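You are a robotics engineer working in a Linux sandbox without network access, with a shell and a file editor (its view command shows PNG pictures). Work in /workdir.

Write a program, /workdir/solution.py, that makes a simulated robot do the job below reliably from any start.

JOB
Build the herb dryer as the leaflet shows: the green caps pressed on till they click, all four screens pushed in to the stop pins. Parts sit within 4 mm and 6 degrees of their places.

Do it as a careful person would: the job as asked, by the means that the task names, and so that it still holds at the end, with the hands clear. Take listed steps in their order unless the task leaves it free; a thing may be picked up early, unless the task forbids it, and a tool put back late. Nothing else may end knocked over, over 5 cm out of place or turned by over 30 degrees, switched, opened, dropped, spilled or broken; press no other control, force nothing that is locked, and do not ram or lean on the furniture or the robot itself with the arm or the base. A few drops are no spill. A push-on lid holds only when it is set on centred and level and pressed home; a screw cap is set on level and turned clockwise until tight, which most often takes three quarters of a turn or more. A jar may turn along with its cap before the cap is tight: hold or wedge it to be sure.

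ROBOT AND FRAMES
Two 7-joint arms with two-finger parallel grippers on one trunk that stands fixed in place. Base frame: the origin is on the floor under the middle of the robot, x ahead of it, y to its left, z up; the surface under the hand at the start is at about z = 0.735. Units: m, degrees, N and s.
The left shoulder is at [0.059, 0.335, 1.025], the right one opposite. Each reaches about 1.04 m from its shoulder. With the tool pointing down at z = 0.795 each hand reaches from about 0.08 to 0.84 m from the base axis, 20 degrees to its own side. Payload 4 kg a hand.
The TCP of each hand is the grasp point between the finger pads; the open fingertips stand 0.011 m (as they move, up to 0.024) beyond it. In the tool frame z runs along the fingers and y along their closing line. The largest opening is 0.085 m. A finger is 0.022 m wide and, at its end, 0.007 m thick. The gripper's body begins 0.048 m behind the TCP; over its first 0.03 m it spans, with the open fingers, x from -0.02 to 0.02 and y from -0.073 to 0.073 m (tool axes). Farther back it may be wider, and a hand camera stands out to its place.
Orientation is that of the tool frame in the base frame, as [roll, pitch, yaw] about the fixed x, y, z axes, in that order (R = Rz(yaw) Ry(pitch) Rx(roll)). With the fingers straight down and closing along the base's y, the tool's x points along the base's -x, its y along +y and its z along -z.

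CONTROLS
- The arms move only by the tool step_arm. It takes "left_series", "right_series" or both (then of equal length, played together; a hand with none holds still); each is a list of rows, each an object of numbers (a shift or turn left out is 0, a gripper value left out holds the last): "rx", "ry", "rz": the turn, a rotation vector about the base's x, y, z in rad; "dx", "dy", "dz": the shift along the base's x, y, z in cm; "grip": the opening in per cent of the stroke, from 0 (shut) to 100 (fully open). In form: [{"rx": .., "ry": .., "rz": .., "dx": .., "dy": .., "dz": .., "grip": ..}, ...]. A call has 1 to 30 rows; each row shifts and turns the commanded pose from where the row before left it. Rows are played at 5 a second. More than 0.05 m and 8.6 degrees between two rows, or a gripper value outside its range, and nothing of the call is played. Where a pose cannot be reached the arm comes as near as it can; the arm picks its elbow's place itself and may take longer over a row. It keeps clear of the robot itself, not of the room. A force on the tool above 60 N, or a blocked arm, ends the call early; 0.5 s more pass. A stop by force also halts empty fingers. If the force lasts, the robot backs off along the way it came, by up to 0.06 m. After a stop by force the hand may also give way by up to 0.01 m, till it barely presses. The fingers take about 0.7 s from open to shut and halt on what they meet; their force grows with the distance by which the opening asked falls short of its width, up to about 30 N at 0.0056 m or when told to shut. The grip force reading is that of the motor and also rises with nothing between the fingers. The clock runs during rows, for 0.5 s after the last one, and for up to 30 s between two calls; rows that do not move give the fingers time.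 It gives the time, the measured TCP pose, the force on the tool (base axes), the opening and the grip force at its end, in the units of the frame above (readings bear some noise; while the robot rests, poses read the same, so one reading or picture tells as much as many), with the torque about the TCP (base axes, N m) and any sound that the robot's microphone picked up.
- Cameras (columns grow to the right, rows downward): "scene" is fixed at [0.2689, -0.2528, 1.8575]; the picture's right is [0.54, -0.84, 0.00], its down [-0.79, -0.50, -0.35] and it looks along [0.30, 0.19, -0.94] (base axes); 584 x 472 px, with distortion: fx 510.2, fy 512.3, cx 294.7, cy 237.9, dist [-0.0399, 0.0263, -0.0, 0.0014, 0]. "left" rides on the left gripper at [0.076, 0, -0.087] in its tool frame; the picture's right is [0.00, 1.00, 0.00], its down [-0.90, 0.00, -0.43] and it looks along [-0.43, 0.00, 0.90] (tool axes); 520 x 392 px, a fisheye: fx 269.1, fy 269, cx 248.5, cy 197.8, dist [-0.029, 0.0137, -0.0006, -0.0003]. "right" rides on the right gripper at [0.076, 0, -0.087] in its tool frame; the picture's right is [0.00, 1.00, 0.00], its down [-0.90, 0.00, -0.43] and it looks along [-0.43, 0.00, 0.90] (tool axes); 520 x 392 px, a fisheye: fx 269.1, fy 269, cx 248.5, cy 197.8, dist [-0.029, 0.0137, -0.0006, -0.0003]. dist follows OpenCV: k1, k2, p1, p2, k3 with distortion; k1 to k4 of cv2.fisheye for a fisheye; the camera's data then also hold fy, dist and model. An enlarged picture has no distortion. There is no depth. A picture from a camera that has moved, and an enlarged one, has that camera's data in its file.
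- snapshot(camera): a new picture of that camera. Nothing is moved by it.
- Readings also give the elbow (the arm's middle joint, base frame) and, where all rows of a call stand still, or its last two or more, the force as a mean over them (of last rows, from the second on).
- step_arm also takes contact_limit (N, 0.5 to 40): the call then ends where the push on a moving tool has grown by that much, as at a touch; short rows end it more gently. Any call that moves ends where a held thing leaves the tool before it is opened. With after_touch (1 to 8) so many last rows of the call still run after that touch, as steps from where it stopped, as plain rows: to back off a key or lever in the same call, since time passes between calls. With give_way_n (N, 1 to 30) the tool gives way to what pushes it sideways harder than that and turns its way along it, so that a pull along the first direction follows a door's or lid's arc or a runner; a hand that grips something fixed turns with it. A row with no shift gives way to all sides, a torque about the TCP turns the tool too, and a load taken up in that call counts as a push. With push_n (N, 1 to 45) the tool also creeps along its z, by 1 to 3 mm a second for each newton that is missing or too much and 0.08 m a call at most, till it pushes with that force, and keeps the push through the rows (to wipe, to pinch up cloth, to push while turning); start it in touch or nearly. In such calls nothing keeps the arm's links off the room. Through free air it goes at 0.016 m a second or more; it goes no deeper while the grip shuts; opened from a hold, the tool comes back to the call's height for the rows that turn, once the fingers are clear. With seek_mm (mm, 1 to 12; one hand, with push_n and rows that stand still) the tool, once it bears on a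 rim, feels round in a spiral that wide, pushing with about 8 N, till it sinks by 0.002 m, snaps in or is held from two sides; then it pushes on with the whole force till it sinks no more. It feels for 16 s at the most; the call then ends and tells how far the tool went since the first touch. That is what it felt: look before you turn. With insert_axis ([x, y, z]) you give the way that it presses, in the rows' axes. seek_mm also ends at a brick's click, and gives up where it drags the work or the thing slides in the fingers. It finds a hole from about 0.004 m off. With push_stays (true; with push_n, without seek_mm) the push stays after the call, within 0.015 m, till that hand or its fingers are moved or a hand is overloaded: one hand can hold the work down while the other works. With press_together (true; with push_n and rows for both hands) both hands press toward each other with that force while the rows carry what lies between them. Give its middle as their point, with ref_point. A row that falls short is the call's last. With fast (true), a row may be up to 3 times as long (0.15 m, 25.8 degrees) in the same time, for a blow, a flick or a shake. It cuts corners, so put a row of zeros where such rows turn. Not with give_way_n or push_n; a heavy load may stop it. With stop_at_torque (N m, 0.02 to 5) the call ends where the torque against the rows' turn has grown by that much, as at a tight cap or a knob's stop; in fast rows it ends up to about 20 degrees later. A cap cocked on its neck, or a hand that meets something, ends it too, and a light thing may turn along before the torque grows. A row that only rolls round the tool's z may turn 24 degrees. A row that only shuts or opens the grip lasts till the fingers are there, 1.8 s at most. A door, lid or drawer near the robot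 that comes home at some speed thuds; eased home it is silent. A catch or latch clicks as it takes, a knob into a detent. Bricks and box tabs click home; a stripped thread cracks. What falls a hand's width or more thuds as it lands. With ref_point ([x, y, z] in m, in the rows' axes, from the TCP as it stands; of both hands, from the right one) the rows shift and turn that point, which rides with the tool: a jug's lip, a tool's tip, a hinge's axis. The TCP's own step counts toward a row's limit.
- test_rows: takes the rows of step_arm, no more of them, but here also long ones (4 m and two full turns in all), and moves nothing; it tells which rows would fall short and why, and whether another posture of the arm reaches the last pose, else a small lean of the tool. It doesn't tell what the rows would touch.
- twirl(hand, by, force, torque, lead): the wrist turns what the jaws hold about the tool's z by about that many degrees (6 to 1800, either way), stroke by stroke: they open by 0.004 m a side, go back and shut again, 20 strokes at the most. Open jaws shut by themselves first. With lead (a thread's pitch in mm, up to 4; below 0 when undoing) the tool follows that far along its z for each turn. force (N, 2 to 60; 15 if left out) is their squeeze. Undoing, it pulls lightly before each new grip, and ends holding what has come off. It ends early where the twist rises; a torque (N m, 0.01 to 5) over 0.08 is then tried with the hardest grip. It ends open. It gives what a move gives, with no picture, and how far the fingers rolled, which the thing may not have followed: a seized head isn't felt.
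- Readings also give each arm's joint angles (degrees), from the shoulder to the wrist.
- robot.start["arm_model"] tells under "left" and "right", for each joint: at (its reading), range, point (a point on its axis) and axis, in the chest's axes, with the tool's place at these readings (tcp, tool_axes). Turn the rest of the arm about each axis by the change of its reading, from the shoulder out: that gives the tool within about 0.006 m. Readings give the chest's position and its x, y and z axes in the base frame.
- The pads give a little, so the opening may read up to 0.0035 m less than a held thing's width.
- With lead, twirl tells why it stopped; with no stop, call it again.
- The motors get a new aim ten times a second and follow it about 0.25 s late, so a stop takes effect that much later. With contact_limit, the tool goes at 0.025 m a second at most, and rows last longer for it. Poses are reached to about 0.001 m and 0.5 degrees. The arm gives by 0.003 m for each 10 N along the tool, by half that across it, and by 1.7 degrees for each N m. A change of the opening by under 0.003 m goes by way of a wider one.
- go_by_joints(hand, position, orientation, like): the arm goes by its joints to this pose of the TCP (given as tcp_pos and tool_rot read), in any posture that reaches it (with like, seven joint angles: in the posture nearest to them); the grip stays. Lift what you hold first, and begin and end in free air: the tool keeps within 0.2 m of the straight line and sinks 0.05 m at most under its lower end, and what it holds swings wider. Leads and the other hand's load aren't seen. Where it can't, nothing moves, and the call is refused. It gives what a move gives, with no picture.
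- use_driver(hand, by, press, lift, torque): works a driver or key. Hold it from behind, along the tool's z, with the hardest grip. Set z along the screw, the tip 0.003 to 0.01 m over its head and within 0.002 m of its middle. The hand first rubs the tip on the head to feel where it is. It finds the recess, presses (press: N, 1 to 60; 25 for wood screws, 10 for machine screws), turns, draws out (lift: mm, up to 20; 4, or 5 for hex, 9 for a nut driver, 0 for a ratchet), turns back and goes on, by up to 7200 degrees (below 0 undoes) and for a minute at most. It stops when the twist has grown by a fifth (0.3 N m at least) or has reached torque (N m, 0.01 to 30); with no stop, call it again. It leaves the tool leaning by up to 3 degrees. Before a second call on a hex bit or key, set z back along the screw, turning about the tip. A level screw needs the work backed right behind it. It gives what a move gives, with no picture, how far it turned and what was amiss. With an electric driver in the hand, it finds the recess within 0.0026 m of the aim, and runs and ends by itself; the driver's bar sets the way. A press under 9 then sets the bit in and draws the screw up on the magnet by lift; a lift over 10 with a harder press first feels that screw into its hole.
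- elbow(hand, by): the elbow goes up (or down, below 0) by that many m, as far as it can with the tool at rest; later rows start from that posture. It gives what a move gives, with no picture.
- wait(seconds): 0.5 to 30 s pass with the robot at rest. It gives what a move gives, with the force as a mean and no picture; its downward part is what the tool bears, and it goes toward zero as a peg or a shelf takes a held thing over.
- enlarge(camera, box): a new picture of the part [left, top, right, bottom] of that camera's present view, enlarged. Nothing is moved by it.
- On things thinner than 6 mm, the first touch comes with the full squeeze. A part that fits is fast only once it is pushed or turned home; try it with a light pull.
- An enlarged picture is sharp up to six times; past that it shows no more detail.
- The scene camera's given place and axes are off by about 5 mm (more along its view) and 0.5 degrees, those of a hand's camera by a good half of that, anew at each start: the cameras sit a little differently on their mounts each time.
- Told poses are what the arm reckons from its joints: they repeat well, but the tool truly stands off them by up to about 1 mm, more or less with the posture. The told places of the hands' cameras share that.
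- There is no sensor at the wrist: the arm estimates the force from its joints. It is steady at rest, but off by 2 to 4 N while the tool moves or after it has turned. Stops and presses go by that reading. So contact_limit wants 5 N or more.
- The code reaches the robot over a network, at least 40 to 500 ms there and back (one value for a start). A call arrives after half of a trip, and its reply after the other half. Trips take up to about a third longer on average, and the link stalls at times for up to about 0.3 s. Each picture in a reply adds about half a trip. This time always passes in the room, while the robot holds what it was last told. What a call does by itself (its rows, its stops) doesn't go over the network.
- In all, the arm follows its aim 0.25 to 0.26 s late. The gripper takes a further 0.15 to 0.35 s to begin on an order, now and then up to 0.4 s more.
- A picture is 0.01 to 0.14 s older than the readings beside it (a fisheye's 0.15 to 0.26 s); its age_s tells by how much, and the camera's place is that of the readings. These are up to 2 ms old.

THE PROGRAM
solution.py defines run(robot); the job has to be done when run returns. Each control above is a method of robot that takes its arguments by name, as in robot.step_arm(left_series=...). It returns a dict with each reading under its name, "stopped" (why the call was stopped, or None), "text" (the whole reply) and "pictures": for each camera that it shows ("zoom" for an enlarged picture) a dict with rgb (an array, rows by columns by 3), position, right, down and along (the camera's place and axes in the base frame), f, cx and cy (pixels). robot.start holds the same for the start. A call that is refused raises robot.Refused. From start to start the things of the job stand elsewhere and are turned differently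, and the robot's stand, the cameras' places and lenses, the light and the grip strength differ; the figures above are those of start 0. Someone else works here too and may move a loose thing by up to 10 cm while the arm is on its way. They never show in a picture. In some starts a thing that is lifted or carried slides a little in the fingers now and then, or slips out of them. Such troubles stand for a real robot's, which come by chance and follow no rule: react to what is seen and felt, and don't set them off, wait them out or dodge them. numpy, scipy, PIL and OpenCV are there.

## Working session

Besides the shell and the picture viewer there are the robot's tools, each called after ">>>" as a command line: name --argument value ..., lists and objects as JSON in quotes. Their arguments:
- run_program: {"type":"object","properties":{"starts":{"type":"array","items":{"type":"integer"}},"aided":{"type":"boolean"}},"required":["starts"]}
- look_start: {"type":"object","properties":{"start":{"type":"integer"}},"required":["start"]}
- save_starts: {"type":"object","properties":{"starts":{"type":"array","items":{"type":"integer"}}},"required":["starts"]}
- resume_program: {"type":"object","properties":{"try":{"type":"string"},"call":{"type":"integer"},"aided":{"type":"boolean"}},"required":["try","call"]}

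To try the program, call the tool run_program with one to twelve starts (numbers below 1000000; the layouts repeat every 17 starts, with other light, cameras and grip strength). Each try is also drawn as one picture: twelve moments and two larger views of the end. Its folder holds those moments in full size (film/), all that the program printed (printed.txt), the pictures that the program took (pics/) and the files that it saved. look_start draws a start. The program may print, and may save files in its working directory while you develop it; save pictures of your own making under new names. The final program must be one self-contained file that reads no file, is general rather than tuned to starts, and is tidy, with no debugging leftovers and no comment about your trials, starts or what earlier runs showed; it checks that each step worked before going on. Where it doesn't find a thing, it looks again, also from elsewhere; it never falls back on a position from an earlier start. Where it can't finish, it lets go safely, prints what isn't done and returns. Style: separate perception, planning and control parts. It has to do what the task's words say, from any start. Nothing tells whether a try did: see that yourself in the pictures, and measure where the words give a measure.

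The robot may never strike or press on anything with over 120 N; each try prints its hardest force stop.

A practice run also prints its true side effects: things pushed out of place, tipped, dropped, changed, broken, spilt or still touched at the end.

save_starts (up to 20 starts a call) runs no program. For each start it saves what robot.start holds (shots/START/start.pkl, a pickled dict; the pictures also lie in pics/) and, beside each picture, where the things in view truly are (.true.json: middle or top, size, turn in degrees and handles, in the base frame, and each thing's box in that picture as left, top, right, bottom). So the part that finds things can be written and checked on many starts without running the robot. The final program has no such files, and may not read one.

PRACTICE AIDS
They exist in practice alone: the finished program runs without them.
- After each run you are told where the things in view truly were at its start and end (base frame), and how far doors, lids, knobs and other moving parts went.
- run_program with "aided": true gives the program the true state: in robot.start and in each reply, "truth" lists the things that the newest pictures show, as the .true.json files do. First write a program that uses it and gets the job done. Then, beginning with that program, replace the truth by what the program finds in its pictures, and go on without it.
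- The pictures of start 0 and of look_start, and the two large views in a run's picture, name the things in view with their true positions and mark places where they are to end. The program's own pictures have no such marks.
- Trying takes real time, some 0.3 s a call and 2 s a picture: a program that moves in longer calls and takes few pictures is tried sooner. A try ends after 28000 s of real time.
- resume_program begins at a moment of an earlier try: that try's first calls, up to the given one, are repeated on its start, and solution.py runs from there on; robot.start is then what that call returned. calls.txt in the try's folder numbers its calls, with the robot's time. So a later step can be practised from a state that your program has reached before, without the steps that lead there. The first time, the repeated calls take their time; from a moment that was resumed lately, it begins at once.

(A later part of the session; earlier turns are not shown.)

```bash
cd /workdir && cat src/e_plan.py
```

```text
class Setback(Exception):
    """A step did not go as planned; it may still work after a fresh look."""


class Refusal(Setback):
    """The robot would not make a move."""


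# A pinch is a place where the fingers can close along its y, with the tool coming down its z and
# tilted about its y: (pose in the part, width in mm, largest tilt, penalty).
PINCHES = {
    FRAME: [(shift(z=0.15), 9, 30, 0)]
    + [(shift(z=0.154) @ turn("x", side), 21.7, 60, 4) for side in (-90, 90)],
    RAIL: [(shift(y=y) @ turn("z", 90), 20, 45, 40 * y) for y in (0, 0.05, 0.085)]
    + [(turn("YZ", [90, 90]), 12, 45, 4)],
    CAP: [(shift(z=z), 19, 180, 0) for z in (0, 0.005)],
    PIN: [(shift(z=z), 18, 105, 0) for z in (0.183, 0.188)],
    SCREEN: [(shift(-0.064, 0, z), 17, 180, 0) for z in (0.008, 0.012)]
    + [(shift(0, y, 0.01), 9, 15, 2) for y in (-0.0705, 0.0705)]
    + [(shift(0.0455, 0, 0.01) @ turn("z", 90), 9, 15, 2)]}

# The points of a held part that go in first; the hand's camera has to see some of them.
LEADS = {FRAME: [(x, y, 0) for x in (-0.061, 0.061) for y in (-0.005, 0.005)],
         RAIL: [(x, y, 0.006) for x in (-0.005, 0.005) for y in (-0.081, 0.081)],
         CAP: [(0, 0, -0.025), (0, 0, -0.035)],
         PIN: [(0, 0, -0.03), (0, 0, -0.04)],
         SCREEN: [(x, y, 0.016) for x in (-0.042, 0.042) for y in (-0.075, 0.075)]}

# How far the fingertips may go beyond a pinch, and how much wider than the part they may open.
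DEPTHS = (10, 6.5, 4.3, 1.8, -1, -4.3)
FINGER_ROOMS = (16 * MM, 9 * MM, 4 * MM)
APPROACH = 45 * MM


class Grasp:
    """The tool's pose in a part's frame and the width between the pads; also how much of a pad
    covers the part (mm^2), how long their contact is (mm) and how much the camera sees."""

    def __init__(self, shape, pose, width, penalty=0.0):
        self.pose, self.width = pose, width
        hand, tip = Body(gripper(width), pose), fingertip(width)
        pad = np.array([(x, 0, -z) for x in range(-10, 11) for z in np.arange(0.5, 37)]) * MM
        self.area = np.sum(shape.distance(apply(pose, pad + tip * UP)) < 0)
        core = pad[(np.abs(pad[:, 0]) < 9 * MM) & (pad[:, 2] < -2 * MM)]
        contact = core[shape.distance(apply(pose, core + (0, width / 2 - 0.05 * MM, tip))) < 0]
        self.span = norm(np.ptp(contact, axis=0)) / MM if len(contact) else 0
        self.cost = penalty + 300 / max(self.area, 1) + 25 / max(self.span, 1)
        eye, leads = (pose @ CAMERA)[:3, 3], np.array(LEADS[shape])
        x, y, z = apply(inv(pose @ CAMERA), leads).T
        self.sight = np.mean((np.abs(x) < 1.2 * z) & (np.abs(y) < 0.85 * z)
                             & ~hand.hides(leads, eye) & ~shape.hides(leads, eye))


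@functools.lru_cache(maxsize=None)
def grasps_of(shape):
    grasps = []
    for site, width, most, penalty in PINCHES[shape]:
        width *= MM
        tilts = [tilt for tilt in range(-165, 181, 15) if abs(tilt) <= most]
        flips = (0,) if shape.twins is ROUND else (0, 180)
        for tilt, flip, depth in itertools.product(tilts, flips, DEPTHS):
            pose = site @ turn("YZ", [180 + tilt, flip]) @ shift(z=depth * MM - fingertip(width))
            if Body(gripper(width + 4 * MM), pose).distance(shape.surface, 0.01).min() > 1.4 * MM:
                grasps.append(Grasp(shape, pose, width, penalty))
    return [grasp for grasp in grasps if grasp.area > 80 and grasp.span > 6]


def presses():
    """The ways to set the shut fingers on the middle of a cap's top."""
    return [Grasp(CAP, shift(z=CAP.high[2]) @ turn("y", 180 + tilt)
                  @ shift(11 * MM * np.sign(tilt), 0, -fingertip(0)), 0.0)
            for tilt in range(-45, 46, 15)]


Reach = namedtuple("Reach", "cost pose opening outside inside away")
Transfer = namedtuple("Transfer", "cost arm grasp pick place station")


class Station:
    """A pose at which a part is taken or left, and the straight way by which it goes or comes.

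    A reach tells how an arm serves it: the part's pose (of those that look alike), how wide the
    hand opens, and its postures: drawn back, at the part, and at the far end of the part's way."""

    def __init__(self, planner, part, pose, way):
        self.planner, self.shape, self.pose, self.way = planner, part.shape, pose, way
        self.obstacles = planner.place.bodies(but=part)
        self._postures = functools.lru_cache(None)(self._postures)
        self._crowding = functools.lru_cache(None)(self._crowding)
        ground = planner.place.ground_under(apply(pose, part.shape.middle))
        floor = planner.place.table if ground in (planner.place.table, None) else planner.place.board
        self.floor = planner.place.top_of(floor)[2, 3]

    def reach(self, arm, grasp, coming_from=None):
        """The best way for the arm to serve the station with this grasp, or None."""
        joints, costs = self._postures(arm, grasp)
        if coming_from is not None and len(costs):
            costs = costs + travel_cost(coming_from, joints[0])
        best = None
        for twin in np.argsort(costs.min(1, initial=np.inf)):
            if costs[twin].min() >= (best.cost if best else np.inf):
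                break
            crowding, opening = self._crowding(grasp, twin)
            totals = costs[twin] + crowding
            for index in np.argsort(totals):
                if totals[index] >= (best.cost - 0.3 if best else np.inf):
                    break
                if self.planner.arm_room(arm, joints[:, twin, index]).min() > Planner.MARGIN:
                    best = Reach(totals[index], self.pose @ self.shape.twins[twin], opening,
                                 *joints[:, twin, index])
        return best

    def _postures(self, arm, grasp):
        tools = self.pose @ self.shape.twins @ grasp.pose
        above = apply(tools, gripper(grasp.width).corners)[..., 2].min(1) > self.floor
        if not above.any():
            return None, np.zeros((0, 0))
        keys = np.array([tools @ shift(z=-APPROACH), tools, shift(*self.way) @ tools])
        joints, costs = arm.kinematics.inverse(keys.reshape(-1, 4, 4))
        joints, costs = joints.reshape(3, len(tools), -1, 7), costs.reshape(3, len(tools), -1)
        sweep = np.abs(np.diff(joints, axis=0)).max((0, 3))
        slant = angle_between(tools[:, :3, 2], -UP)[:, None]
        across = max(-np.sign(arm.kinematics.shoulder[1]) * self.pose[1, 3] - 0.1, 0)
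        costs = costs.max(0) + sweep / 40 + (slant / 45) ** 2 + 10 * across
        return joints, np.where((sweep < 60) & above[:, None], costs, np.inf)

    def _crowding(self, grasp, twin):
        """A penalty for how near the hand comes to other things (infinite if it would touch), and
        the widest opening for which there is room."""
        tool = self.pose @ self.shape.twins[twin] @ grasp.pose
        laden = self._room(grasp.width, [shift(*t * self.way) @ tool for t in (0, 0.25, 0.6, 1)])
        for penalty, extra in enumerate(FINGER_ROOMS if laden > 0 else ()):
            opening = grasp.width + extra
            empty = self._room(opening, [tool @ shift(z=-t * APPROACH) for t in (0, 0.5, 1)])
            if empty > 0:
                return 1.5 * penalty + 2 - min(laden, empty) / (7.5 * MM), opening
        return np.inf, None

    def _room(self, gap, tools):
        """The hand's spare distance from other things; the floor counts only if it is touched."""
        skin, room = gripper(gap).surface, 15 * MM
        points, slack = apply(np.array(tools), skin), np.where(skin[:, 2] > 0, MM, 5 * MM)
        for body in bodies_near(self.obstacles, points, 20 * MM):
            least = np.min(body.distance(points, 20 * MM) - slack)
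            if least < 0:
                return least
            if body.shape not in (BOARD, TABLE):
                room = min(room, least)
        return room


def travel_cost(start, postures):
    return np.abs(postures - start).max(-1) / 100


class Planner:
    """Chooses grasps, postures, points of view and free paths. While one arm gets about, the
    other waits, as a rule in its parking posture."""

    MARGIN = 25 * MM
    LINK_RADIUS = 60 * MM

    def __init__(self, place, arms):
        self.place, self.arms = place, arms
        self.parking = {arm: self._parking(arm) for arm in arms}

    def _parking(self, arm):
        """A posture beside the work that keeps well off the wall."""
        side = np.sign(arm.kinematics.shoulder[1])
        y = side * max(side * self.place.base.pose[1, 3] + 0.44, 0.3)
        tools = np.array([shift(x, y, 1.08) @ turn("ZY", [90 * side, 180]) for x in (0.3, 0.34)])
        joints, costs = arm.kinematics.inverse(tools)
        joints = joints.reshape(-1, 7)
        return joints[np.argmin(costs.ravel() - 400 * self.room(arm, joints, [arm.other.joints]))]

    def _robot_bodies(self, arm, other_joints):
        """The trunk and the other arm, in each of the given postures or else parked."""
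        other, bodies = arm.other, [Body(TRUNK, LEVEL)]
        for joints in other_joints or [self.parking[other]]:
            tool, elbow, wrist = other.kinematics.forward(joints)
            bodies += [Body(LINK, along(elbow, end - elbow))
                       for end in (other.kinematics.shoulder, wrist)]
            bodies.append(Body(gripper(other.gap), tool))
        return bodies

    def arm_room(self, arm, postures, other_joints=None):
        """For each posture, the distance of the arm's links from all else, and that of its hand
        from the robot itself."""
        tools, elbows, wrists = arm.kinematics.forward(postures)
        steps = np.linspace(0, 1, 6)[:, None, None]
        shoulder = arm.kinematics.shoulder
        centres = np.concatenate([elbows + 0.5 * steps * (shoulder - elbows),
                                  elbows + steps * (wrists - elbows)])
        robot = self._robot_bodies(arm, other_joints)
        hand = apply(tools, np.vstack([gripper(0.04).corners, gripper(0.04).surface[::16]]))
        return np.minimum(
            clearance(robot + self.place.bodies(), centres, 0.12).min(0) - self.LINK_RADIUS,
            clearance(robot, hand, 0.08).min(1) - 0.02)

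    def room(self, arm, postures, other_joints=None):
        """For each posture, how far the arm, its hand and its load are from touching anything."""
        skin = gripper(arm.gap).surface[::3]
        if arm.load:
            skin = np.vstack([skin, apply(inv(arm.pose), arm.load.surface)])
        points = apply(arm.kinematics.forward(postures)[0], skin)
        return np.minimum(
            clearance(self.place.bodies(but=arm.load), points, 2 * self.MARGIN).min(1),
            self.arm_room(arm, postures, other_joints))

    def route(self, arm, goal):
        """The postures through which the arm can swing freely to the goal."""
        for margin in (self.MARGIN, 0.6 * self.MARGIN):
            if postures := self._route(arm, goal, margin):
                return postures
        raise Setback(f"the {arm.hand} arm has no free path")

    def _route(self, arm, goal, margin):
        other, ends = [arm.other.joints], np.array([arm.joints, goal])
        end_room = self.room(arm, ends, other) - 2 * MM
        end_points = arm.kinematics.forward(ends)[0][:, :3, 3]

        def is_free(a, b):
            path = np.linspace(a, b, int(np.max(np.abs(b - a) / (1.5, 1.5, 2, 2, 3, 3, 6))) + 3)
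            track = arm.kinematics.forward(path)[0][:, :3, 3]
            bulge = norm(track - np.linspace(track[0], track[-1], len(track))).max()
            dip = track[[0, -1], 2].min() - track[:, 2].min()
            if bulge > 0.17 or dip > 0.035 or np.any(arm.kinematics.is_refused(path[1:])):
                return False
            needed = np.min(end_room + 0.2 * norm(track[:, None] - end_points), axis=1)
            return all(np.all(self.room(arm, path[k::4], other) > np.minimum(needed[k::4], margin))
                       for k in range(min(4, len(path))))

        stops = self._detours(arm, *ends)
        nodes = np.vstack([ends, stops[self.room(arm, stops, other) > margin]])
        leg_is_free = functools.lru_cache(None)(lambda a, b: is_free(nodes[a], nodes[b]))
        lengths = norm(nodes[:, None] - nodes) ** 1.3 + 60
        for _ in range(1500):
            onward, path = dijkstra(lengths, indices=1, return_predecessors=True)[1], [0]
            if onward[0] < 0:
                break
            while path[-1] != 1:
                path.append(onward[path[-1]])
            blocked = [leg for leg in zip(path, path[1:]) if not leg_is_free(*sorted(leg))]
            if not blocked:
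                return list(nodes[path[1:]])
            for a, b in blocked:
                lengths[a, b] = lengths[b, a] = np.inf
        return None

    @staticmethod
    def _detours(arm, start, goal):
        """Postures at and between start and goal with the hand raised, and shifted at random."""
        rng, stops = np.random.default_rng(0), []
        for share, lift, scatter in itertools.product(
                (0, 0, 0.17, 0.33, 0.5, 0.67, 0.83, 1, 1), (0.03, 0.06, 0.1, 0.16, 0.24, 0.32),
                (0, 0.3, 0.6, 1, 1.3)):
            shares = share + scatter * share * (1 - share) * rng.normal(size=7)
            joints = start + shares * (goal - start)
            move = lift * (UP + scatter * rng.normal(size=3) * (1, 1, 0.4))
            for _ in range(3):
                track = arm.kinematics.forward(joints + np.eye(8, 7))[0][:, :3, 3]
                joints = joints + np.linalg.pinv((track[:7] - track[7]).T) @ move / 3
            stops.append(joints)
        stops = np.array(stops)
        return stops[np.isfinite(arm.kinematics.strain(stops))]

    def viewpoint(self, arm, points, distance, dislike, but=None, other_joints=None):
        """A posture from which the hand's camera sees the points. `dislike` rates the directions
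        from the points to the eye, together with the tool poses."""
        target = (points.min(0) + points.max(0)) / 2
        directions = [UP] + [turn("ZY", [azimuth, slant])[:3, 2] for azimuth in range(0, 360, 30)
                             for slant in (12, 25, 38, 52, 65, 78)]
        eyes = np.array([target + scale * distance * d for scale in (1, 1.4) for d in directions])
        sights = np.array([along(eye, target - eye) for eye in eyes])
        tools = (sights[:, None] @ ROUND[::2] @ inv(SIGHT)).reshape(-1, 4, 4)
        bodies = self.place.bodies(but) + self._robot_bodies(arm, other_joints)
        points = points[::len(points) // 40 + 1]
        lines = np.tile(points, (len(eyes), 1)), np.repeat(eyes, len(points), axis=0)
        hidden = np.any([body.hides(*lines) for body in bodies], axis=0)
        eye_costs = 8 * hidden.reshape(len(eyes), -1).mean(1) + 3 * norm(eyes - target) / distance
        joints, costs = arm.kinematics.inverse(tools)
        costs += travel_cost(arm.joints, joints)
        totals = (costs.min(1) + np.repeat(eye_costs, 12)
                  + dislike(np.repeat(unit(eyes - target), 12, axis=0), tools))
        order = np.argsort(totals)[:np.isfinite(totals).sum()]
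        for first in range(0, len(order), 12):
            batch = order[first:first + 12]
            postures = joints[batch, costs[batch].argmin(1)]
            if (free := self.room(arm, postures, other_joints) > 1.4 * self.MARGIN).any():
                return postures[free][0]
        raise Setback(f"the {arm.hand} hand finds no point of view")

    def transfer(self, source, target, holds):
        """The best of the holds (arm and grasp) that takes a part from one station to another."""
        best = None
        for arm, grasp, penalty in holds:
            pick = source.reach(arm, grasp, arm.joints)
            if pick and (best is None or penalty + pick.cost < best.cost):
                place = target.reach(arm, grasp, pick.away)
                if place and (best is None or penalty + pick.cost + place.cost < best.cost):
                    best = Transfer(penalty + pick.cost + place.cost, arm, grasp, pick, place, target)
        return best

    def holds(self, shape):
        """Each arm with each grasp, the firmest first."""
        return sorted(((arm, grasp, grasp.cost) for arm in self.arms for grasp in grasps_of(shape)),
                      key=lambda hold: hold[2])

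    def next_transfer(self, part, source, goal):
        """The move that brings a part to its goal or, if no grasp suits both ends, the first of
        the moves that lay it down in a better way. If it can be, the hand's camera sees the goal."""
        holds = self.holds(part.shape)
        sighted = [(arm, grasp, cost + 3 * (1 - grasp.sight))
                   for arm, grasp, cost in holds if grasp.sight > 0]
        for last_holds in (sighted, holds):
            if move := (self.transfer(source, goal, last_holds)
                        or self._restaging(part, source, goal, last_holds)):
                return move
        raise Setback(f"no grasp brings the {part.shape.name} to its place")

    def _restaging(self, part, source, goal, last_holds):
        holds = self.holds(part.shape)
        first_holds = [hold for hold in holds if source.reach(*hold[:2])]
        onward = [(arm, grasp, cost + reach.cost) for arm, grasp, cost in last_holds
                  if (reach := goal.reach(arm, grasp))]
        stages = self.stages(part) if first_holds else []
        for _ in range(3):
            onward.sort(key=lambda hold: hold[2])
            useful = [(stage, cost) for stage in stages
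                      if (cost := next((cost + reach.cost for arm, grasp, cost in onward
                                        if (reach := stage.reach(arm, grasp))), None))]
            moves = ((self.transfer(source, stage, first_holds), cost)
                     for stage, cost in sorted(useful, key=lambda entry: entry[1]))
            moves = list(itertools.islice(((move, cost) for move, cost in moves if move), 5))
            if moves:
                return min(moves, key=lambda entry: entry[0].cost + entry[1])[0]
            onward = [hold for hold in holds if any(stage.reach(*hold[:2]) for stage, _ in useful)]
        return None

    def stages(self, part, height=0.0):
        """For each way in which the part can lie, the roomiest spots on (or over) the board."""
        cell, top = 5 * MM, self.place.top_of(self.place.board)
        origin = TABLE.low[:2] - 0.1
        floor = np.stack(np.meshgrid(np.arange(origin[0], 0.25, cell),
                                     np.arange(origin[1], 0.6, cell), 0.0, indexing="ij"), -1)[:, :, 0]
        room = np.min([body.distance(apply(top @ shift(z=5 * MM), floor), 0.06)
                       for body in self.place.bodies(but=part)
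                       if body.shape not in (BOARD, TABLE)], axis=0)
        spots = floor[::2, ::2].reshape(-1, 3)
        inset = np.minimum(spots - BOARD.low, BOARD.high - spots)[:, :2].min(1)
        spots = spots[inset > min(0.045, 2 * part.shape.radius)]
        stations = []
        for rest in part.shape.rests:
            upright = part.shape.twins is ROUND and abs(rest[2, 2]) > 0.9
            for yaw in (0,) if upright else range(0, 360, 30):
                pose = turn("z", yaw) @ part.shape.lying(rest)
                outline = apply(pose, part.shape.surface[::2])[:, :2]
                x, y = np.round((spots[:, None, :2] + outline - origin) / cell).astype(int).T
                clear = room[x, y].min(0)
                for wish in ((-0.14, -0.12, 0), (-0.14, 0.12, 0)):
                    best = np.argmax(clear - 0.08 * norm(spots - wish))
                    if clear[best] > 8 * MM:
                        lying = top @ shift(*spots[best] + height * UP) @ pose
                        stations.append(Station(self, part, lying, 0.04 * UP))
        return stations
```

```bash
cd /workdir && cat src/f_arm.py src/g_steps.py
```

```text
# ======================================================================================
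# Control
# ======================================================================================

class Arm:
    """Moves one arm, works its gripper and takes pictures with its camera. A part that it holds
    is its load; the load's pose follows the tool, and `hold` is how it was gripped. `mount` and
    `bias` correct the told pose of the camera and the told place of the hand; `trim` does so for
    the pictures of one spot. `sounds` lists the snaps and pops heard during its calls."""

    TOUCH = 7.0

    def __init__(self, robot, hand):
        start = robot.start
        self.robot, self.hand = robot, hand
        self.kinematics = Kinematics(start["arm_model"][hand], np.array(start["chest position"]))
        self.first_picture = start["pictures"][hand]
        self.board_tint = wood_tint(self.first_picture["rgb"])
        self.mount = self.bias = self.trim = LEVEL
        self.other, self.sounds = None, []
        self.load, self.load_width, self.hold = None, 0.0, LEVEL
        self._read(start)
        self.aim = self.pose[:3, 3]

    @property
    def body(self):
        return Body(gripper(self.gap), self.pose)

    def _read(self, reply):
        pose = (self.bias @ shift(*reply[f"{self.hand}_tcp_pos"])
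                @ turn("xyz", reply[f"{self.hand}_tool_rot"]))
        if self.load:
            self.load.pose = pose @ inv(self.pose) @ self.load.pose
        self.pose, self.reply = pose, reply
        self.joints = np.array(reply[f"{self.hand}_joint angles"], float)
        self.gap = reply[f"{self.hand}_finger_gap"]

    def _ask(self, control, **arguments):
        try:
            reply = getattr(self.robot, control)(**arguments)
        except self.robot.Refused as refusal:
            raise Refusal(f"the {self.hand} arm refused a call ({refusal})") from None
        for heard in re.findall("heard:(.*)", reply["text"]):
            self.sounds += re.findall("snap|pop", heard.replace("click", "snap"))
        return reply

    def _call(self, control, **arguments):
        """Makes one move and tells whether it ran to its end."""
        self._read(self._ask(control, **arguments))
        if self.reply["stopped"]:
            self.aim = self.pose[:3, 3]
        if self.load and self.gap < self.load_width - 4 * MM:
            name, self.load = self.load.shape.name, None
            raise Setback(f"the {name} left the fingers")
        return not self.reply["stopped"]

    def _play(self, rows, **options):
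        return self._call("step_arm", **{f"{self.hand}_series": rows}, **options)

    def swing_to(self, joints):
        """Goes to a posture by the joints, in shorter swings if the robot refuses a long one."""
        pose, sweep = self.kinematics.forward(joints)[0], np.abs(joints - self.joints).max()
        try:
            arrived = self._call("go_by_joints", hand=self.hand, position=pose[:3, 3].tolist(),
                                 orientation=roll_pitch_yaw(pose).tolist(), like=joints.tolist())
        except Refusal:
            if sweep < 25:
                self.kinematics.refused.append((joints, 0.8 * sweep))
                raise
            self.swing_to((self.joints + joints) / 2)
            self.swing_to(joints)
            return
        if not arrived:
            raise Setback(f"the {self.hand} arm was stopped: {self.reply['stopped']}")
        self.aim, self.trim = (self.bias @ pose)[:3, 3], LEVEL

    def slide_to(self, pose, limit=None, pace=10 * MM):
        """Goes straight to a pose, by `pace` a row, and tells whether it got there before the push
        on the tool grew by the limit. Steps count from the aim, as the readings jitter about it."""
        step = np.r_[pose[:3, 3] - self.aim, step_between(self.pose, pose)[3:]]
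        count = int(max(norm(step[:3]) / pace, norm(step[3:]) / np.radians(4))) + 1
        values = step / count * (100, 100, 100, 1, 1, 1)
        row = dict(zip(("dx", "dy", "dz", "rx", "ry", "rz"), values.tolist()))
        options = {"contact_limit": limit} if limit else {}
        for played in range(0, count, 30):
            if not self._play([row] * min(30, count - played), **options):
                return False
        self.aim = pose[:3, 3] + 0.25 * np.clip(self.pose[:3, 3] - pose[:3, 3], -MM, MM)
        return True

    def feel_to(self, pose, pace=3 * MM, limit=TOUCH):
        """Like slide_to, but it gives up only at a touch that is felt twice at the same place.
        Tells whether the tool got there: a light touch just holds it back."""
        last = np.inf
        while not self.slide_to(pose, limit, pace) and self.way_to(pose) < last - 1.5 * MM:
            last = self.way_to(pose)
        return self.way_to(pose) < 2.5 * MM

    def way_to(self, pose):
        return norm(pose[:3, 3] - self.pose[:3, 3])

    def tool_for(self, pose):
        """The tool's pose that puts the load at the given pose."""
        return self.load.nearest_twin(pose) @ inv(self.load.pose) @ self.pose

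    def grasp(self):
        return Grasp(self.load.shape, inv(self.load.pose) @ self.pose, self.gap)

    def set_gap(self, gap):
        self._play([{"grip": float(np.clip(100 * gap / 0.085, 0, 100))}])

    def grab(self, part, width):
        opening = self.gap
        self.set_gap(0)
        self._call("wait", seconds=0.5)
        if not -3.5 * MM < self.gap - width < 2.5 * MM:
            self.let_go(opening)
            raise Setback(f"the fingers did not close on the {part.shape.name}")
        self.load, self.load_width, self.hold = part, self.gap, inv(self.pose) @ part.pose

    def let_go(self, opening):
        """Takes the push off the tool, opens the fingers and draws them back."""
        self.load = None
        if norm(self.aim - self.pose[:3, 3]) > MM:
            self.slide_to(self.pose)
        self.set_gap(opening)
        self.slide_to(self.pose @ shift(z=-APPROACH))

    def view_of(self, picture):
        told = shift(*picture["position"])
        axes = np.array([picture["right"], picture["down"], picture["along"]]).T
        told[:3, :3] = Rotation.from_matrix(axes).as_matrix()
        return View(picture, self.trim @ self.bias @ told @ self.mount, self.body, self.board_tint)

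    def wide_view(self):
        self._call("wait", seconds=0.5)
        return self.view_of(self._ask("snapshot", camera=self.hand)["pictures"][self.hand])

    def close_views(self, *groups):
        """An enlarged view of each group of points that needs a closer one than the one before."""
        self._call("wait", seconds=0.5)
        lens = View(self.first_picture, self.pose @ CAMERA @ self.mount, None, None)
        views, last = [], np.inf
        for points in groups:
            pixels = np.clip(lens.project(points), 0, lens.size)
            half = np.clip(np.ptp(pixels, axis=0).max() / 2 + 14, 45, lens.size[1] / 2)
            middle = np.clip((pixels.min(0) + pixels.max(0)) / 2, half, lens.size - half)
            if half < 0.55 * last:
                box, last = np.r_[middle - half, middle + half].astype(int).tolist(), half
                reply = self._ask("enlarge", camera=self.hand, box=box)
                views.append(self.view_of(reply["pictures"]["zoom"]))
        return views


# ======================================================================================
# The job
# ======================================================================================

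# An opening on a part's way to its seat: how far from the seat the part is when it enters, the
# points of the part that enter, and the bodies that form the opening.
Gate = namedtuple("Gate", "distance lead guides")


class Step:
    """The fitting of one part. It goes to its seat along a straight way, against `direction`.

    standoff: how far before a gate it is lined up; probe: how far it is put in before that is
    checked; push: how far beyond the seat the yielding arm then aims; slack: how far its `mark` may
    end from its place (mm, along the base's axes); tight_axis: where it is hardest to hit; side:
    -1 on the right, 1 on the left; guides: the bodies that fix the seat; part: the body that sits
    there once the step is done; misfits: those that would not hold there."""

    direction, standoff, probe, push = UP, 7 * MM, 6 * MM, 3 * MM
    mark, slack, tight_axis = (0, 0, 0), (3, 3, 2.5), (0, 0, 0)

    def __init__(self, name, base, side=0):
        self.name, self.base, self.side = name, base, side
        self.part, self.misfits = None, []
        self.setbacks, self.tried_spots = 0, []

    @property
    def way(self):
        """From the seat to where the part is well clear of its guides."""
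        return (self.gates()[0].distance + max(self.standoff, 18 * MM)) * self.direction

    def before_seat(self, distance):
        return shift(*distance * self.direction) @ self.seat()

    def held_at(self, distance):
        """How the part is to be held at this distance from its seat."""
        return self.before_seat(distance)

    def surroundings(self, gate, radius):
        """Points around a gate's opening and around the lead of the part that waits before it."""
        leads = np.vstack([apply(self.held_at(gate.distance + ahead), gate.lead)
                           for ahead in (MM, self.standoff)])
        return (leads[:, None] + radius * np.vstack([np.eye(3), -np.eye(3)])).reshape(-1, 3)

    def offset(self, part):
        return apply(part.pose, self.mark) - apply(self.seat(), self.mark)

    def distance_left(self, part, gate=None):
        """How far the part, or its lead for a gate, has still to go."""
        if gate is None:
            return self.offset(part) @ self.direction
        entering = self.held_at(gate.distance)
        pose = Body(self.shape, entering).nearest_twin(part.pose)
        return gate.distance + np.max((apply(pose, gate.lead) - apply(entering, gate.lead))
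                                      @ self.direction)

    def is_entered(self, part):
        """Whether the part is somewhere between its first gate and its seat."""
        distance = np.clip(self.distance_left(part), 0, self.gates()[0].distance)
        return part.shape is self.shape and part.is_near(self.before_seat(distance), 12, 12)

    def is_seated(self, part):
        offset = self.offset(part) @ self.base.pose[:3, :3]
        return np.all(np.abs(offset) / MM < self.slack) and part.is_near(self.seat(), 12, 6)

    def resting_pose(self, part):
        """The seated part's pose, rid of what is only an error of measurement."""
        return self.seat()


class FrameStep(Step):
    """A frame tends to lean toward its runners. Set against the slot's inner wall, it cannot."""

    shape, probe, slack, tight_axis = FRAME, 5 * MM, (3.5, 3.5, 3.5), (0, 1, 0)

    def __init__(self, name, base, side):
        super().__init__(name, base, side)
        self.guides = [base]

    def gates(self):
        return [Gate(SLOT_DEPTH, [(-0.06, 0, 0), (0.06, 0, 0)], self.guides)]

    def seat(self):
        return (self.base.pose @ shift(0, 0.081 * self.side, -SLOT_DEPTH)
                @ turn("z", 90 + 90 * self.side))

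    def held_at(self, distance):
        at_wall = shift(y=2.5 * MM) @ turn("x", 1.1) if distance < 10 * MM else LEVEL
        return self.before_seat(distance) @ at_wall

    def resting_pose(self, part):
        x, y, _ = apply(inv(self.seat()) @ part.pose, (0, 0, 0.18))
        return self.seat() @ along((x, 0, 0), np.array([0, y, 0.18]))

    def point(self, x, z):
        """A point in the fitted frame's middle plane; x counts toward the rear of the dryer."""
        return apply(self.part.pose, np.array([-self.side * x, 0, z]) * MM)


class RailStep(Step):
    """A rail is hooked aslant over the right dowel, which it then draws along till its other hole
    is over the left one."""

    shape, slack, tight_axis = RAIL, (3.5, 3.5, 3), (0, 1, 0)

    def __init__(self, name, base, frames, x):
        super().__init__(name, base)
        self.frames, self.x = frames, x

    @property
    def guides(self):
        return [frame.part for frame in self.frames]

    def gates(self):
        return [Gate((22.3 - 7 * frame.side) * MM, [(0, 0.081 * frame.side, -0.006)], [frame.part])
                for frame in self.frames]

    def seat(self):
        right, left = (frame.point(self.x, 170.7) for frame in self.frames)
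        return shift(*(right + left) / 2) @ turn("z", heading(left - right) - 90)

    def held_at(self, distance):
        pose = self.before_seat(distance)
        if distance < 8 * MM:
            return pose @ shift(y=-(inv(self.base.pose) @ pose)[1, 3])
        frame = self.frames[0 if distance > 23 * MM else 1]
        x, y, _ = apply(inv(pose), frame.point(self.x, 185))
        return pose @ shift(x, y - 0.081 * frame.side) @ turn("x", 5)

    def resting_pose(self, part):
        pose = Body(RAIL, self.seat()).nearest_twin(part.pose)
        return shift(*pose[:2, 3], self.seat()[2, 3]) @ turn("z", heading(pose[:, 1]) - 90)


class CapStep(Step):
    """A cap looks the same whether it has snapped on or only lies on its dowel."""

    shape, standoff, probe = CAP, 24 * MM, 5 * MM

    def __init__(self, name, base, frame, rail):
        super().__init__(name, base, frame.side)
        self.frame, self.rail, self.snapped = frame, rail, False

    def is_seated(self, part):
        return self.snapped and super().is_seated(part)

    @property
    def guides(self):
        return [self.frame.part, self.rail.part]

    def gates(self):
        return [Gate(10.3 * MM, [(0, 0, -0.009)], [self.frame.part])]

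    def seat(self):
        return shift(*self.frame.point(self.rail.x, 185.7))


class PinStep(Step):
    shape, standoff, mark, slack = PIN, 10 * MM, (0, 0, 0.183), (5, 5, 4)

    def __init__(self, name, base, rail, side):
        super().__init__(name, base, side)
        self.rail = rail

    @property
    def guides(self):
        return [self.rail.part]

    def holes(self):
        lower = apply(self.base.pose, (0.048, 0.035 * self.side, 0))
        return lower, apply(self.rail.part.pose, (0, 0.035 * self.side, 0.006))

    @property
    def direction(self):
        lower, upper = self.holes()
        return unit(upper - lower)

    def gates(self):
        return [Gate(175 * MM, [(0, 0, 0)], self.guides), Gate(16.3 * MM, [(0, 0, 0)], [self.base])]

    def seat(self):
        return along(self.holes()[1], self.direction) @ shift(z=-0.175)


class ScreenStep(Step):
    """A screen is carried in just above its runners and let down on them near the pins."""

    shape, standoff, probe, push, slack = SCREEN, 10 * MM, 25 * MM, 2 * MM, (4, 3.5, 3)

    def __init__(self, name, base, frames, height):
        super().__init__(name, base)
        self.frames, self.height = frames, height

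    @property
    def guides(self):
        return [frame.part for frame in self.frames]

    @property
    def direction(self):
        return -self.base.pose[:3, 0]

    def gates(self):
        return [Gate(105 * MM, [(0.05, y, 0.016) for y in (-0.065, 0.065)], self.guides)]

    def seat(self):
        middle = np.mean([frame.point(0, self.height) for frame in self.frames], axis=0)
        _, y, z = apply(inv(self.base.pose), middle)
        return self.base.pose @ shift(-5 * MM, y, z)

    def is_seated(self, part):
        return super().is_seated(part) and self.distance_left(part) < 2 * MM

    def held_at(self, distance):
        return shift(z=(3 if distance > 10 * MM else 0.5) * MM) @ self.before_seat(distance)


def assembly_steps(base):
    """The steps in the order of the leaflet."""
    sides = {"right": -1, "left": 1}
    frames = [FrameStep(f"{name} side frame", base, side) for name, side in sides.items()]
    rails = [RailStep(f"{name} rail", base, frames, x)
             for name, x in (("rear", 48.2), ("front", -48.2))]
    caps = [CapStep(f"{name} cap of the {rail.name}", base, frame, rail)
            for rail in rails for name, frame in zip(sides, frames)]
    pins = [PinStep(f"{name} stop pin", base, rails[0], side) for name, side in sides.items()]
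    screens = [ScreenStep(f"screen {number}", base, frames, height)
               for number, height in enumerate(RUNNER_TOPS, 1)]
    return frames + rails + caps + pins + screens
```

```bash
cd /workdir && cat src/h_job.py
```

```text
def unlike(views, target, degrees):
    """A penalty for directions that lie within so many degrees of an earlier view."""
    return lambda directions: sum(
        np.maximum(degrees - angle_between(directions, view.eye - target), 0) / 3 for view in views)


class Job:
    ATTEMPTS = 5
    LOOKOUTS = [(-0.09, 0.13), (-0.05, 0.44), (-0.09, -0.13), (-0.05, -0.44)]
    FURTHER_LOOKOUTS = [(0.15, -0.3), (-0.16, -0.28), (0.12, 0.0), (0.15, 0.3), (-0.16, 0.28)]
    NUDGES = [(0, 0), (0, 0), (0, 0.5), (0, -0.5), (0.8, 0), (-0.8, 0), (0, 1), (0, -1)]

    def __init__(self, robot):
        self.arms = [Arm(robot, hand) for hand in HANDS]
        self.arms[0].other, self.arms[1].other = reversed(self.arms)
        self.parked = set()
        self.place = self.planner = None
        self.steps, self.unheard_snaps = [], 0

    def run(self):
        self.get_bearings()
        self.steps = assembly_steps(self.place.base)
        self.assemble(survey_first=True)
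        self.check_assembly()
        self.assemble(survey_first=False)

    def assemble(self, survey_first):
        """Works through the open steps. After a setback it looks over the whole table again."""
        while steps := self.open_steps():
            step = max(steps, key=lambda step: any(map(step.is_entered, self.place.loose)))
            try:
                if survey_first:
                    self.free_hands()
                    self.survey([Body(one.shape, one.before_seat(distance)) for one in steps
                                 for distance in [0] + [gate.distance for gate in one.gates()]])
                    survey_first = False
                else:
                    self.fit_part(step)
                    self.secure_caps()
            except Setback as setback:
                print(f"{step.name}: {setback}")
                step.setbacks, survey_first = step.setbacks + 1, True
                if step.setbacks >= self.ATTEMPTS:
                    raise Setback(f"the {step.name} could not be fitted") from None

    def open_steps(self):
        """The steps that may be done now: the next one, or those of all caps that are still off."""
        steps = [step for step in self.steps if step.part is None]
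        return [step for step in steps if step is steps[0] or step.shape is steps[0].shape is CAP]

    def check_assembly(self):
        """Looks over the finished dryer and reopens the steps whose parts seem to have moved."""
        views, dryer = [], Body(DRYER, self.place.base.pose)
        for _ in range(3):
            views = self.look_closely(dryer, dryer.surface, views, np.array([-1, 0, 0.8]), 30)
        self.place.line_up([[view] for view in views], [self.place.base], dryer.middle, [])
        seen = [Body(step.shape, step.part.pose) for step in self.steps]
        moved = [step for step, part in zip(self.steps, seen)
                 if not (self.refit(part, views, leeway(2, 1), part.middle) and step.is_seated(part))]
        for step in moved:
            self.reopen(step)

    def reopen(self, step):
        if step.part:
            self.place.fitted.remove(step.part)
            self.place.loose.append(step.part)
            step.part = None

    def stand_clear(self):
        """Empties the hands and takes them away from the work."""
        for action in [self.free_hands] + [functools.partial(self.park, arm) for arm in self.arms]:
            try:
                if self.planner:
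                    action()
            except Setback as setback:
                print(f"While standing clear: {setback}")

    # ---- getting about

    def swing(self, arm, goal):
        """Takes the arm to a posture by a free path; by another one if the robot refuses it."""
        for tries_left in reversed(range(4)):
            try:
                for posture in self.planner.route(arm, goal):
                    arm.swing_to(posture)
                return
            except Refusal:
                if not tries_left or arm.kinematics.is_refused(goal):
                    raise

    def park(self, arm):
        if arm not in self.parked:
            self.swing(arm, self.planner.parking[arm])
            self.parked.add(arm)

    def travel(self, arm, goal):
        self.park(arm.other)
        self.parked.discard(arm)
        self.swing(arm, goal)

    def arm_for(self, point):
        """The arm on the point's side; near the middle, the one that is already at work."""
        return min(self.arms, key=lambda arm: abs(arm.kinematics.shoulder[1] - point[1])
                   + 0.2 * (arm in self.parked))

    # ---- looking

    def get_bearings(self):
        """Finds the base, calibrates both cameras on it and makes the arms agree on its place."""
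        self.set_base(self.find_base())
        poses = []
        for arm in self.arms:
            poses.append(self.calibrate(arm))
            self.set_base(stepped(poses[0], step_between(poses[0], poses[-1]) / 2))
        for arm, pose in zip(self.arms, poses):
            arm.bias = shift(*self.place.base.pose[:3, 3] - pose[:3, 3])

    def set_base(self, pose):
        self.place = Workplace(pose)
        self.planner = Planner(self.place, self.arms)

    def find_base(self):
        for rise in range(3):
            for arm in self.arms:
                if rise:
                    arm.slide_to(shift(-0.05, 0, 0.05) @ arm.pose)
                view = arm.wide_view() if rise else arm.view_of(arm.first_picture)
                if (pose := find_base(view, TABLE_HEIGHT)) is not None:
                    return pose
        raise Setback("the dryer's base is nowhere to be seen")

    def calibrate(self, arm):
        """Looks at the base from several sides to find how the camera sits on the hand."""
        base, views = self.place.base, []
        top = apply(base.pose, BASE.segments[:12, 0])

        def dislike(directions, tools):
            turns = [angle_between(tools[:, :3, 0], view.hand.pose[:3, 0]) for view in views]
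            slant = (12, 38, 25, 38)[len(views) % 4]
            return (np.abs(angle_between(directions, UP) - slant) / 8
                    + unlike(views, base.middle, 35)(directions)
                    + sum(np.maximum(75 - turned, 0) / 12 for turned in turns))

        while len(views) < 10:
            self.travel(arm, self.planner.viewpoint(arm, top, 0.28, dislike, base))
            views += arm.close_views(top)
            if len(views) >= 4 and (found := calibrate_camera(base, views, self.place.bodies(base))):
                arm.mount, pose = found
                return pose
        raise Setback(f"the {arm.hand} camera does not show the base clearly")

    def survey(self, guesses):
        """Looks over the table, from more places if need be, and finds all loose parts."""
        views = []
        for lookouts in (self.LOOKOUTS, self.FURTHER_LOOKOUTS):
            spots = apply(self.place.top_of(self.place.board), np.c_[lookouts, [0] * len(lookouts)])
            for spot in sorted(spots, key=lambda spot: self.arm_for(spot) in self.parked):
                views.append(self.overlook(self.arm_for(spot), spot))
            if not self.place.leaflet:
                self.place.find_leaflet(views)
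            self.place.find_loose_parts(views, self.place.parts_in_holders() + guesses,
                                        thorough=lookouts is self.FURTHER_LOOKOUTS)
            if self.place.leaflet and not self.place.missing():
                return

    def overlook(self, arm, spot):
        def dislike(directions, tools):
            return (angle_between(directions, np.array([-0.15, 0, 1])) / 8
                    + angle_between(tools[:, :3, 0], np.array([-1, 0, 0])) / 30)

        self.travel(arm, self.planner.viewpoint(arm, spot[None] + 0.2 * UP, 0.22, dislike))
        if arm.gap < 0.08:
            arm.set_gap(0.085)
        return arm.wide_view()

    def look_closely(self, part, points, views, wish, slant):
        """One more close view of a part, unlike the earlier ones, at about that slant to `wish`."""
        arm = self.arm_for(part.middle)

        def dislike(directions, _):
            return (np.abs(angle_between(directions, wish) - slant) / 15
                    + unlike(views, part.middle, 1.2 * slant + 10)(directions))

        distance = 0.18 + 0.8 * part.shape.radius
        self.travel(arm, self.planner.viewpoint(arm, points, distance, dislike, part))
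        return [*views, *arm.close_views(points)]

    def inspect_loose(self, part):
        views = []
        for _ in range(2):
            views = self.look_closely(part, part.surface, views, UP, 22)
        found = self.place.measure_loose(part, views)
        if found and part.shape is CAP and abs(part.pose[2, 2]) < 0.8:
            if mouth_evidence(part, views, self.place.bodies(part)) < 0.5:
                end = -np.sign(part.pose[0, 2]) * part.pose[:3, 2]
                views = self.look_closely(part, part.surface, views, end + 0.8 * UP, 0)
                found = self.place.measure_loose(part, views)
        if not found:
            raise Setback(f"the {part.shape.name} is not where it was")

    def inspect(self, part, step):
        """Measures a part that is not yet fitted, in the dryer or wherever it lies."""
        if step.is_entered(part):
            views, wish = [], step.direction + 0.6 * UP
            for _ in range(3):
                views = self.look_closely(part, self.with_margin(part), views, wish, 40)
            if self.measure_entered(part, step, [[view] for view in views]):
                return
        self.inspect_loose(part)

    @staticmethod
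    def with_margin(part):
        return np.vstack([part.surface, ring(*part.middle - 0.01 * UP, 0.035, 8)])

    def measure_entered(self, part, step, outlooks, hands=()):
        """Measures a part against its guides. Tells whether two outlooks or more show both."""
        mark = apply(part.pose, step.mark)
        trims = self.place.line_up(outlooks, step.guides, mark, list(hands))
        outlooks = [views for views, trim in zip(outlooks, trims) if trim is not None]
        return len(outlooks) > 1 and self.refit(part, sum(outlooks, []), leeway(2, 1), mark, hands)

    def refit(self, body, views, spread, centre, hands=()):
        """Corrects a body's pose from new views, if it shows in them."""
        others = [*hands, *self.place.bodies(body)]
        fit = fit_body(body, views, others, spread, shift(*centre))
        found = (fit.support > 0.75
                 or is_recognised(Body(body.shape, fit.pose), fit.support, views, others))
        if found:
            body.pose = fit.pose
        return found

    def measure_load(self, arm, views, side_views=()):
        """Finds how the part sits between the pads, where it may have slid or turned. The hand's
        own camera hardly shows how far off it is; that takes views from aside."""
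        part, tool = arm.load, arm.trim @ arm.pose

        def fit_in(views, wide):
            return fit_warily(Body(part.shape, tool @ arm.hold), views,
                              [arm.body, *self.place.bodies(part)], leeway((1.2, 0.8, 0.6), 0.7),
                              wide, tool @ FROM_CAMERA)

        fit, slid = fit_in(views, leeway((7, 1, 7), (1, 9, 1)))
        if fit.support < 0.4:
            raise Setback(f"the {part.shape.name} does not sit in the fingers as it should")
        if slid:
            arm.hold = inv(tool) @ fit.pose
        if side_views:
            fit, _ = fit_in([*views, *side_views], leeway((1.2, 0.8, 3), 1.5))
        part.pose = fit.pose

    # ---- handling

    def fit_part(self, step):
        """Moves a part, as often as it takes, till it is known to sit in a place of its kind."""
        part = self.choose_part(step)
        for _ in range(6):
            self.inspect(part, step)
            if step.is_seated(part):
                self.accept(part, step)
            else:
                self.advance(part, step)
            if part in self.place.fitted + step.misfits:
                return
        raise Setback(f"the {part.shape.name} does not come to sit in its place")

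    def accept(self, part, step):
        part.pose, step.part = step.resting_pose(part), part
        self.place.loose.remove(part)
        self.place.fitted.append(part)

    def advance(self, part, step):
        """Makes one move with a part: to its seat, or to where a better grasp can take it."""
        if step.is_entered(part):
            goal = Station(self.planner, part, part.pose, -step.offset(part))
            move = self.planner.transfer(goal, goal, self.planner.holds(part.shape))
            if move is None:
                raise Setback(f"no hand gets at the {part.shape.name}")
            self.pick(part, move, np.zeros(3))
        else:
            upright = part.shape in IN_HOLDERS and part.pose[2, 2] > 0.9
            source = Station(self.planner, part, part.pose, UP * (0.07 if upright else 0.045))
            goal = self.seat_station(part, step)
            move = self.planner.next_transfer(part, source, goal)
            self.pick(part, move, source.way)
            self.travel(move.arm, move.place.away)
        if move.station is not goal:
            self.lay_down(move.arm, move.place)
        elif part.shape is CAP:
            self.leave_cap(move.arm, step, move.place)
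        else:
            self.leave_part(move.arm, step, move.place)

    def seat_station(self, part, step):
        return Station(self.planner, part, step.seat(), step.way)

    def choose_part(self, step):
        """The part that is easiest to bring to the seat, from the seat's own side if possible."""
        def effort(part):
            needed = step_between(part.pose, part.nearest_twin(step.seat()))
            tries = sum(norm(spot - part.middle) < 15 * MM for spot in step.tried_spots)
            return (not step.is_entered(part), norm(needed[:3]) + 0.2 * norm(needed[3:])
                    + 0.15 * tries + 0.35 * np.sign(step.side * needed[1]))

        parts = [part for part in self.place.loose
                 if part.shape is step.shape and part not in step.misfits]
        if not parts:
            step.misfits.clear()
            raise Setback(f"no {step.shape.name} that fits is in sight")
        part = min(parts, key=effort)
        step.tried_spots.append(part.middle)
        return part

    def pick(self, part, move, way):
        arm = move.arm
        part.pose = move.pick.pose
        self.park(arm.other)
        arm.set_gap(move.pick.opening)
        self.travel(arm, move.pick.outside)
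        if not self.refit(part, arm.close_views(part.surface), Workplace.FLAT, part.middle):
            raise Setback(f"the {part.shape.name} is not where it was")
        tool = part.pose @ move.grasp.pose
        if not (arm.feel_to(tool @ shift(z=-0.6 * APPROACH), pace=6 * MM)
                and arm.feel_to(tool, pace=4 * MM)):
            arm.slide_to(tool @ shift(z=-APPROACH))
            raise Setback(f"the hand met something on its way to the {part.shape.name}")
        arm.grab(part, move.grasp.width)
        arm.slide_to(shift(*way) @ tool, pace=6 * MM)
        self.measure_load(arm, arm.close_views(part.surface))

    def lay_down(self, arm, reach):
        self.measure_load(arm, arm.close_views(arm.load.surface))
        arm.feel_to(arm.tool_for(reach.pose))
        arm.let_go(reach.opening)

    def free_hands(self):
        """Lays down what a hand still holds, or lets it go as low over the board as may be."""
        for arm, height in itertools.product(self.arms, (0, 0.008, 0.02, 0.04, 0.065)):
            if part := arm.load:
                grasp = arm.grasp()
                reaches = [stage.reach(arm, grasp, arm.joints)
                           for stage in self.planner.stages(part, height)]
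                if reach := min(filter(None, reaches), key=lambda one: one.cost, default=None):
                    self.travel(arm, reach.away)
                    arm.feel_to(arm.tool_for(reach.pose))
                    arm.let_go(reach.opening)
        if any(arm.load for arm in self.arms):
            raise Setback("there is no place to lay a part down")

    # ---- fitting

    def post_watcher(self, arm, step, reach):
        """Has the other hand look at the gates from aside. Gives the arms that watch them."""
        points = np.vstack([step.surroundings(gate, (6 * MM, 6 * MM, 0)) for gate in step.gates()])
        ray = apply(arm.pose @ CAMERA, np.zeros(3)) - points.mean(0)

        def dislike(directions, _):
            return (np.maximum(np.abs(angle_between(directions, ray) - 90) - 20, 0) / 6
                    + 4 * np.abs(directions @ step.tight_axis))

        try:
            posture = self.planner.viewpoint(arm.other, points, 0.25, dislike, arm.load,
                                             [reach.outside, reach.inside, reach.away])
            self.parked.discard(arm.other)
            self.swing(arm.other, posture)
        except Setback:
            return [arm]
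        return [arm, arm.other]

    def sight(self, watchers, step, gate, line_up=True):
        """Measures the held part and what it goes into, in the same pictures."""
        arm = watchers[0]
        wide, near = (step.surroundings(gate, radius * MM) for radius in (40, 14))
        for one in watchers if line_up else ():
            one.trim = LEVEL
        outlooks = [one.close_views(np.vstack([arm.load.surface, wide]), near) for one in watchers]
        if line_up:
            opening = apply(step.held_at(gate.distance), gate.lead).mean(0)
            trims = self.place.line_up(outlooks, gate.guides, opening, [arm.body])
            for one, trim in zip(watchers, trims):
                one.trim = LEVEL if trim is None else trim
        self.measure_load(arm, *(views for one, views in zip(watchers, outlooks)
                                 if one is arm or one.trim is not LEVEL))

    def pass_gate(self, watchers, step, gate):
        """Lines the held part up before an opening and puts it in a little."""
        arm = watchers[0]
        for nudge in self.NUDGES:
            for _ in range(3):
                self.sight(watchers, step, gate)
                waiting = step.held_at(gate.distance + step.standoff)
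                if arm.load.is_near(waiting, 3, 1.5):
                    break
                arm.feel_to(arm.tool_for(waiting))
            aside = shift(*np.array(nudge) * MM)
            arm.feel_to(arm.tool_for(aside @ step.held_at(gate.distance + 3 * MM)), pace=4 * MM)
            before = arm.pose
            inside = aside @ step.held_at(gate.distance - step.probe)
            arm.feel_to(arm.tool_for(inside), pace=step.probe / 5)
            self.sight(watchers, step, gate, line_up=False)
            if step.distance_left(arm.load, gate) < gate.distance - 0.55 * step.probe:
                return
            arm.slide_to(shift(*(step.standoff - 3 * MM) * step.direction) @ before, pace=4 * MM)
        raise Setback(f"the {step.shape.name} does not go in")

    def insert(self, arm, step, reach):
        """Takes the held part through its gates to the seat. Gives the arms that watch it."""
        start = arm.pose
        try:
            watchers = self.post_watcher(arm, step, reach)
            ahead = [gate for gate in step.gates()
                     if step.distance_left(arm.load, gate) > gate.distance - 3 * MM]
            for number, gate in enumerate(ahead):
                if number:
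                    arm.feel_to(arm.tool_for(step.held_at(gate.distance + step.standoff)), 5 * MM)
                self.pass_gate(watchers, step, gate)
            arm.feel_to(arm.tool_for(step.held_at(4 * MM)), pace=4 * MM)
            arm.feel_to(arm.tool_for(step.held_at(-step.push)), pace=MM)
        except Setback:
            back = (start[:3, 3] - arm.pose[:3, 3]) @ step.direction
            arm.feel_to(shift(*back * step.direction) @ arm.pose, limit=15)
            raise
        return watchers

    def leave_part(self, arm, step, reach):
        part, watchers = arm.load, self.insert(arm, step, reach)
        arm.let_go(reach.opening)
        outlooks = [one.close_views(self.with_margin(part)) for one in watchers]
        if self.measure_entered(part, step, outlooks, [arm.body]) and step.is_seated(part):
            self.accept(part, step)

    def leave_cap(self, arm, step, reach):
        """A cap does not snap onto every dowel, so it is tried on one after the other."""
        cap = arm.load
        while not self.snap_on(arm, step, reach):
            step.misfits.append(cap)
            arm.slide_to(arm.tool_for(shift(*step.way) @ step.seat()), pace=5 * MM)
            others = [(one, self.seat_station(cap, one).reach(arm, arm.grasp(), arm.joints))
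                      for one in self.open_steps() if cap not in one.misfits]
            step, reach = min(((one, reach) for one, reach in others if reach),
                              key=lambda entry: norm(entry[0].offset(cap)), default=(None, None))
            if step is None:
                return self.free_hands()
            self.travel(arm, reach.away)
        step.snapped = True
        arm.let_go(reach.opening)
        self.accept(cap, step)

    def snap_on(self, arm, step, reach):
        """Presses the held cap onto a dowel. Tells whether it clicked or else is fast, so that
        the frame comes along on a light pull."""
        snaps, frame = self.heard("snap"), step.frame.part
        watchers = self.insert(arm, step, reach)
        for pulls_left in (2, 1, 0):
            if self.heard("snap") == snaps:
                arm.slide_to(arm.tool_for(step.held_at(-9 * MM)), limit=16, pace=1.5 * MM)
            if self.heard("snap") > snaps or not pulls_left:
                self.unheard_snaps += self.heard("snap") == snaps
                return True
            arm.slide_to(shift(z=7 * MM) @ arm.pose, pace=3 * MM)
            views = sum((one.close_views(frame.surface) for one in watchers), [])
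            low, high = (fit_body(Body(FRAME, shift(z=rise) @ frame.pose), views,
                                  [arm.body, *self.place.bodies(frame)], leeway(1, 0.5)).support
                         for rise in (0, 6 * MM))
            if low > high - 0.05:
                return False

    def secure_caps(self):
        """Once a cap was heard to pop, presses on the caps, the latest first, till one clicks."""
        steps = [step for step in self.steps if step.shape is CAP and step.snapped]
        for part in reversed(self.place.fitted):
            if part.shape is CAP and self.fast_caps() < len(steps):
                self.press_home(part)
        if self.fast_caps() < len(steps):
            self.unheard_snaps -= self.fast_caps()
            for step in steps:
                step.snapped = False
                self.reopen(step)
            raise Setback("a cap has come loose")

    def press_home(self, cap):
        station = Station(self.planner, cap, cap.pose, 0.03 * UP)
        holds = [(arm, press, 0) for arm in self.arms for press in presses()]
        if move := self.planner.transfer(station, station, holds):
            arm, tool, snaps = move.arm, move.pick.pose @ move.grasp.pose, self.heard("snap")
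            self.travel(arm, move.pick.away)
            arm.set_gap(0)
            for force in (12, 22):
                if self.heard("snap") == snaps:
                    arm.slide_to(shift(z=3 * MM) @ tool, pace=5 * MM)
                    arm.slide_to(shift(z=-force * MM) @ tool, limit=force, pace=1.5 * MM)
            arm.slide_to(shift(*station.way) @ tool)

    def heard(self, sound):
        return sum(arm.sounds.count(sound) for arm in self.arms)

    def fast_caps(self):
        return self.heard("snap") + self.unheard_snaps - self.heard("pop")


def run(robot):
    job = Job(robot)
    try:
        job.run()
        outcome = "The herb dryer is built."
    except Setback as setback:
        left = ", ".join(step.name for step in job.steps if step.part is None) or "everything"
        outcome = f"Stopped because {setback}. Not done: {left}."
    job.stand_clear()
    print(outcome)
```

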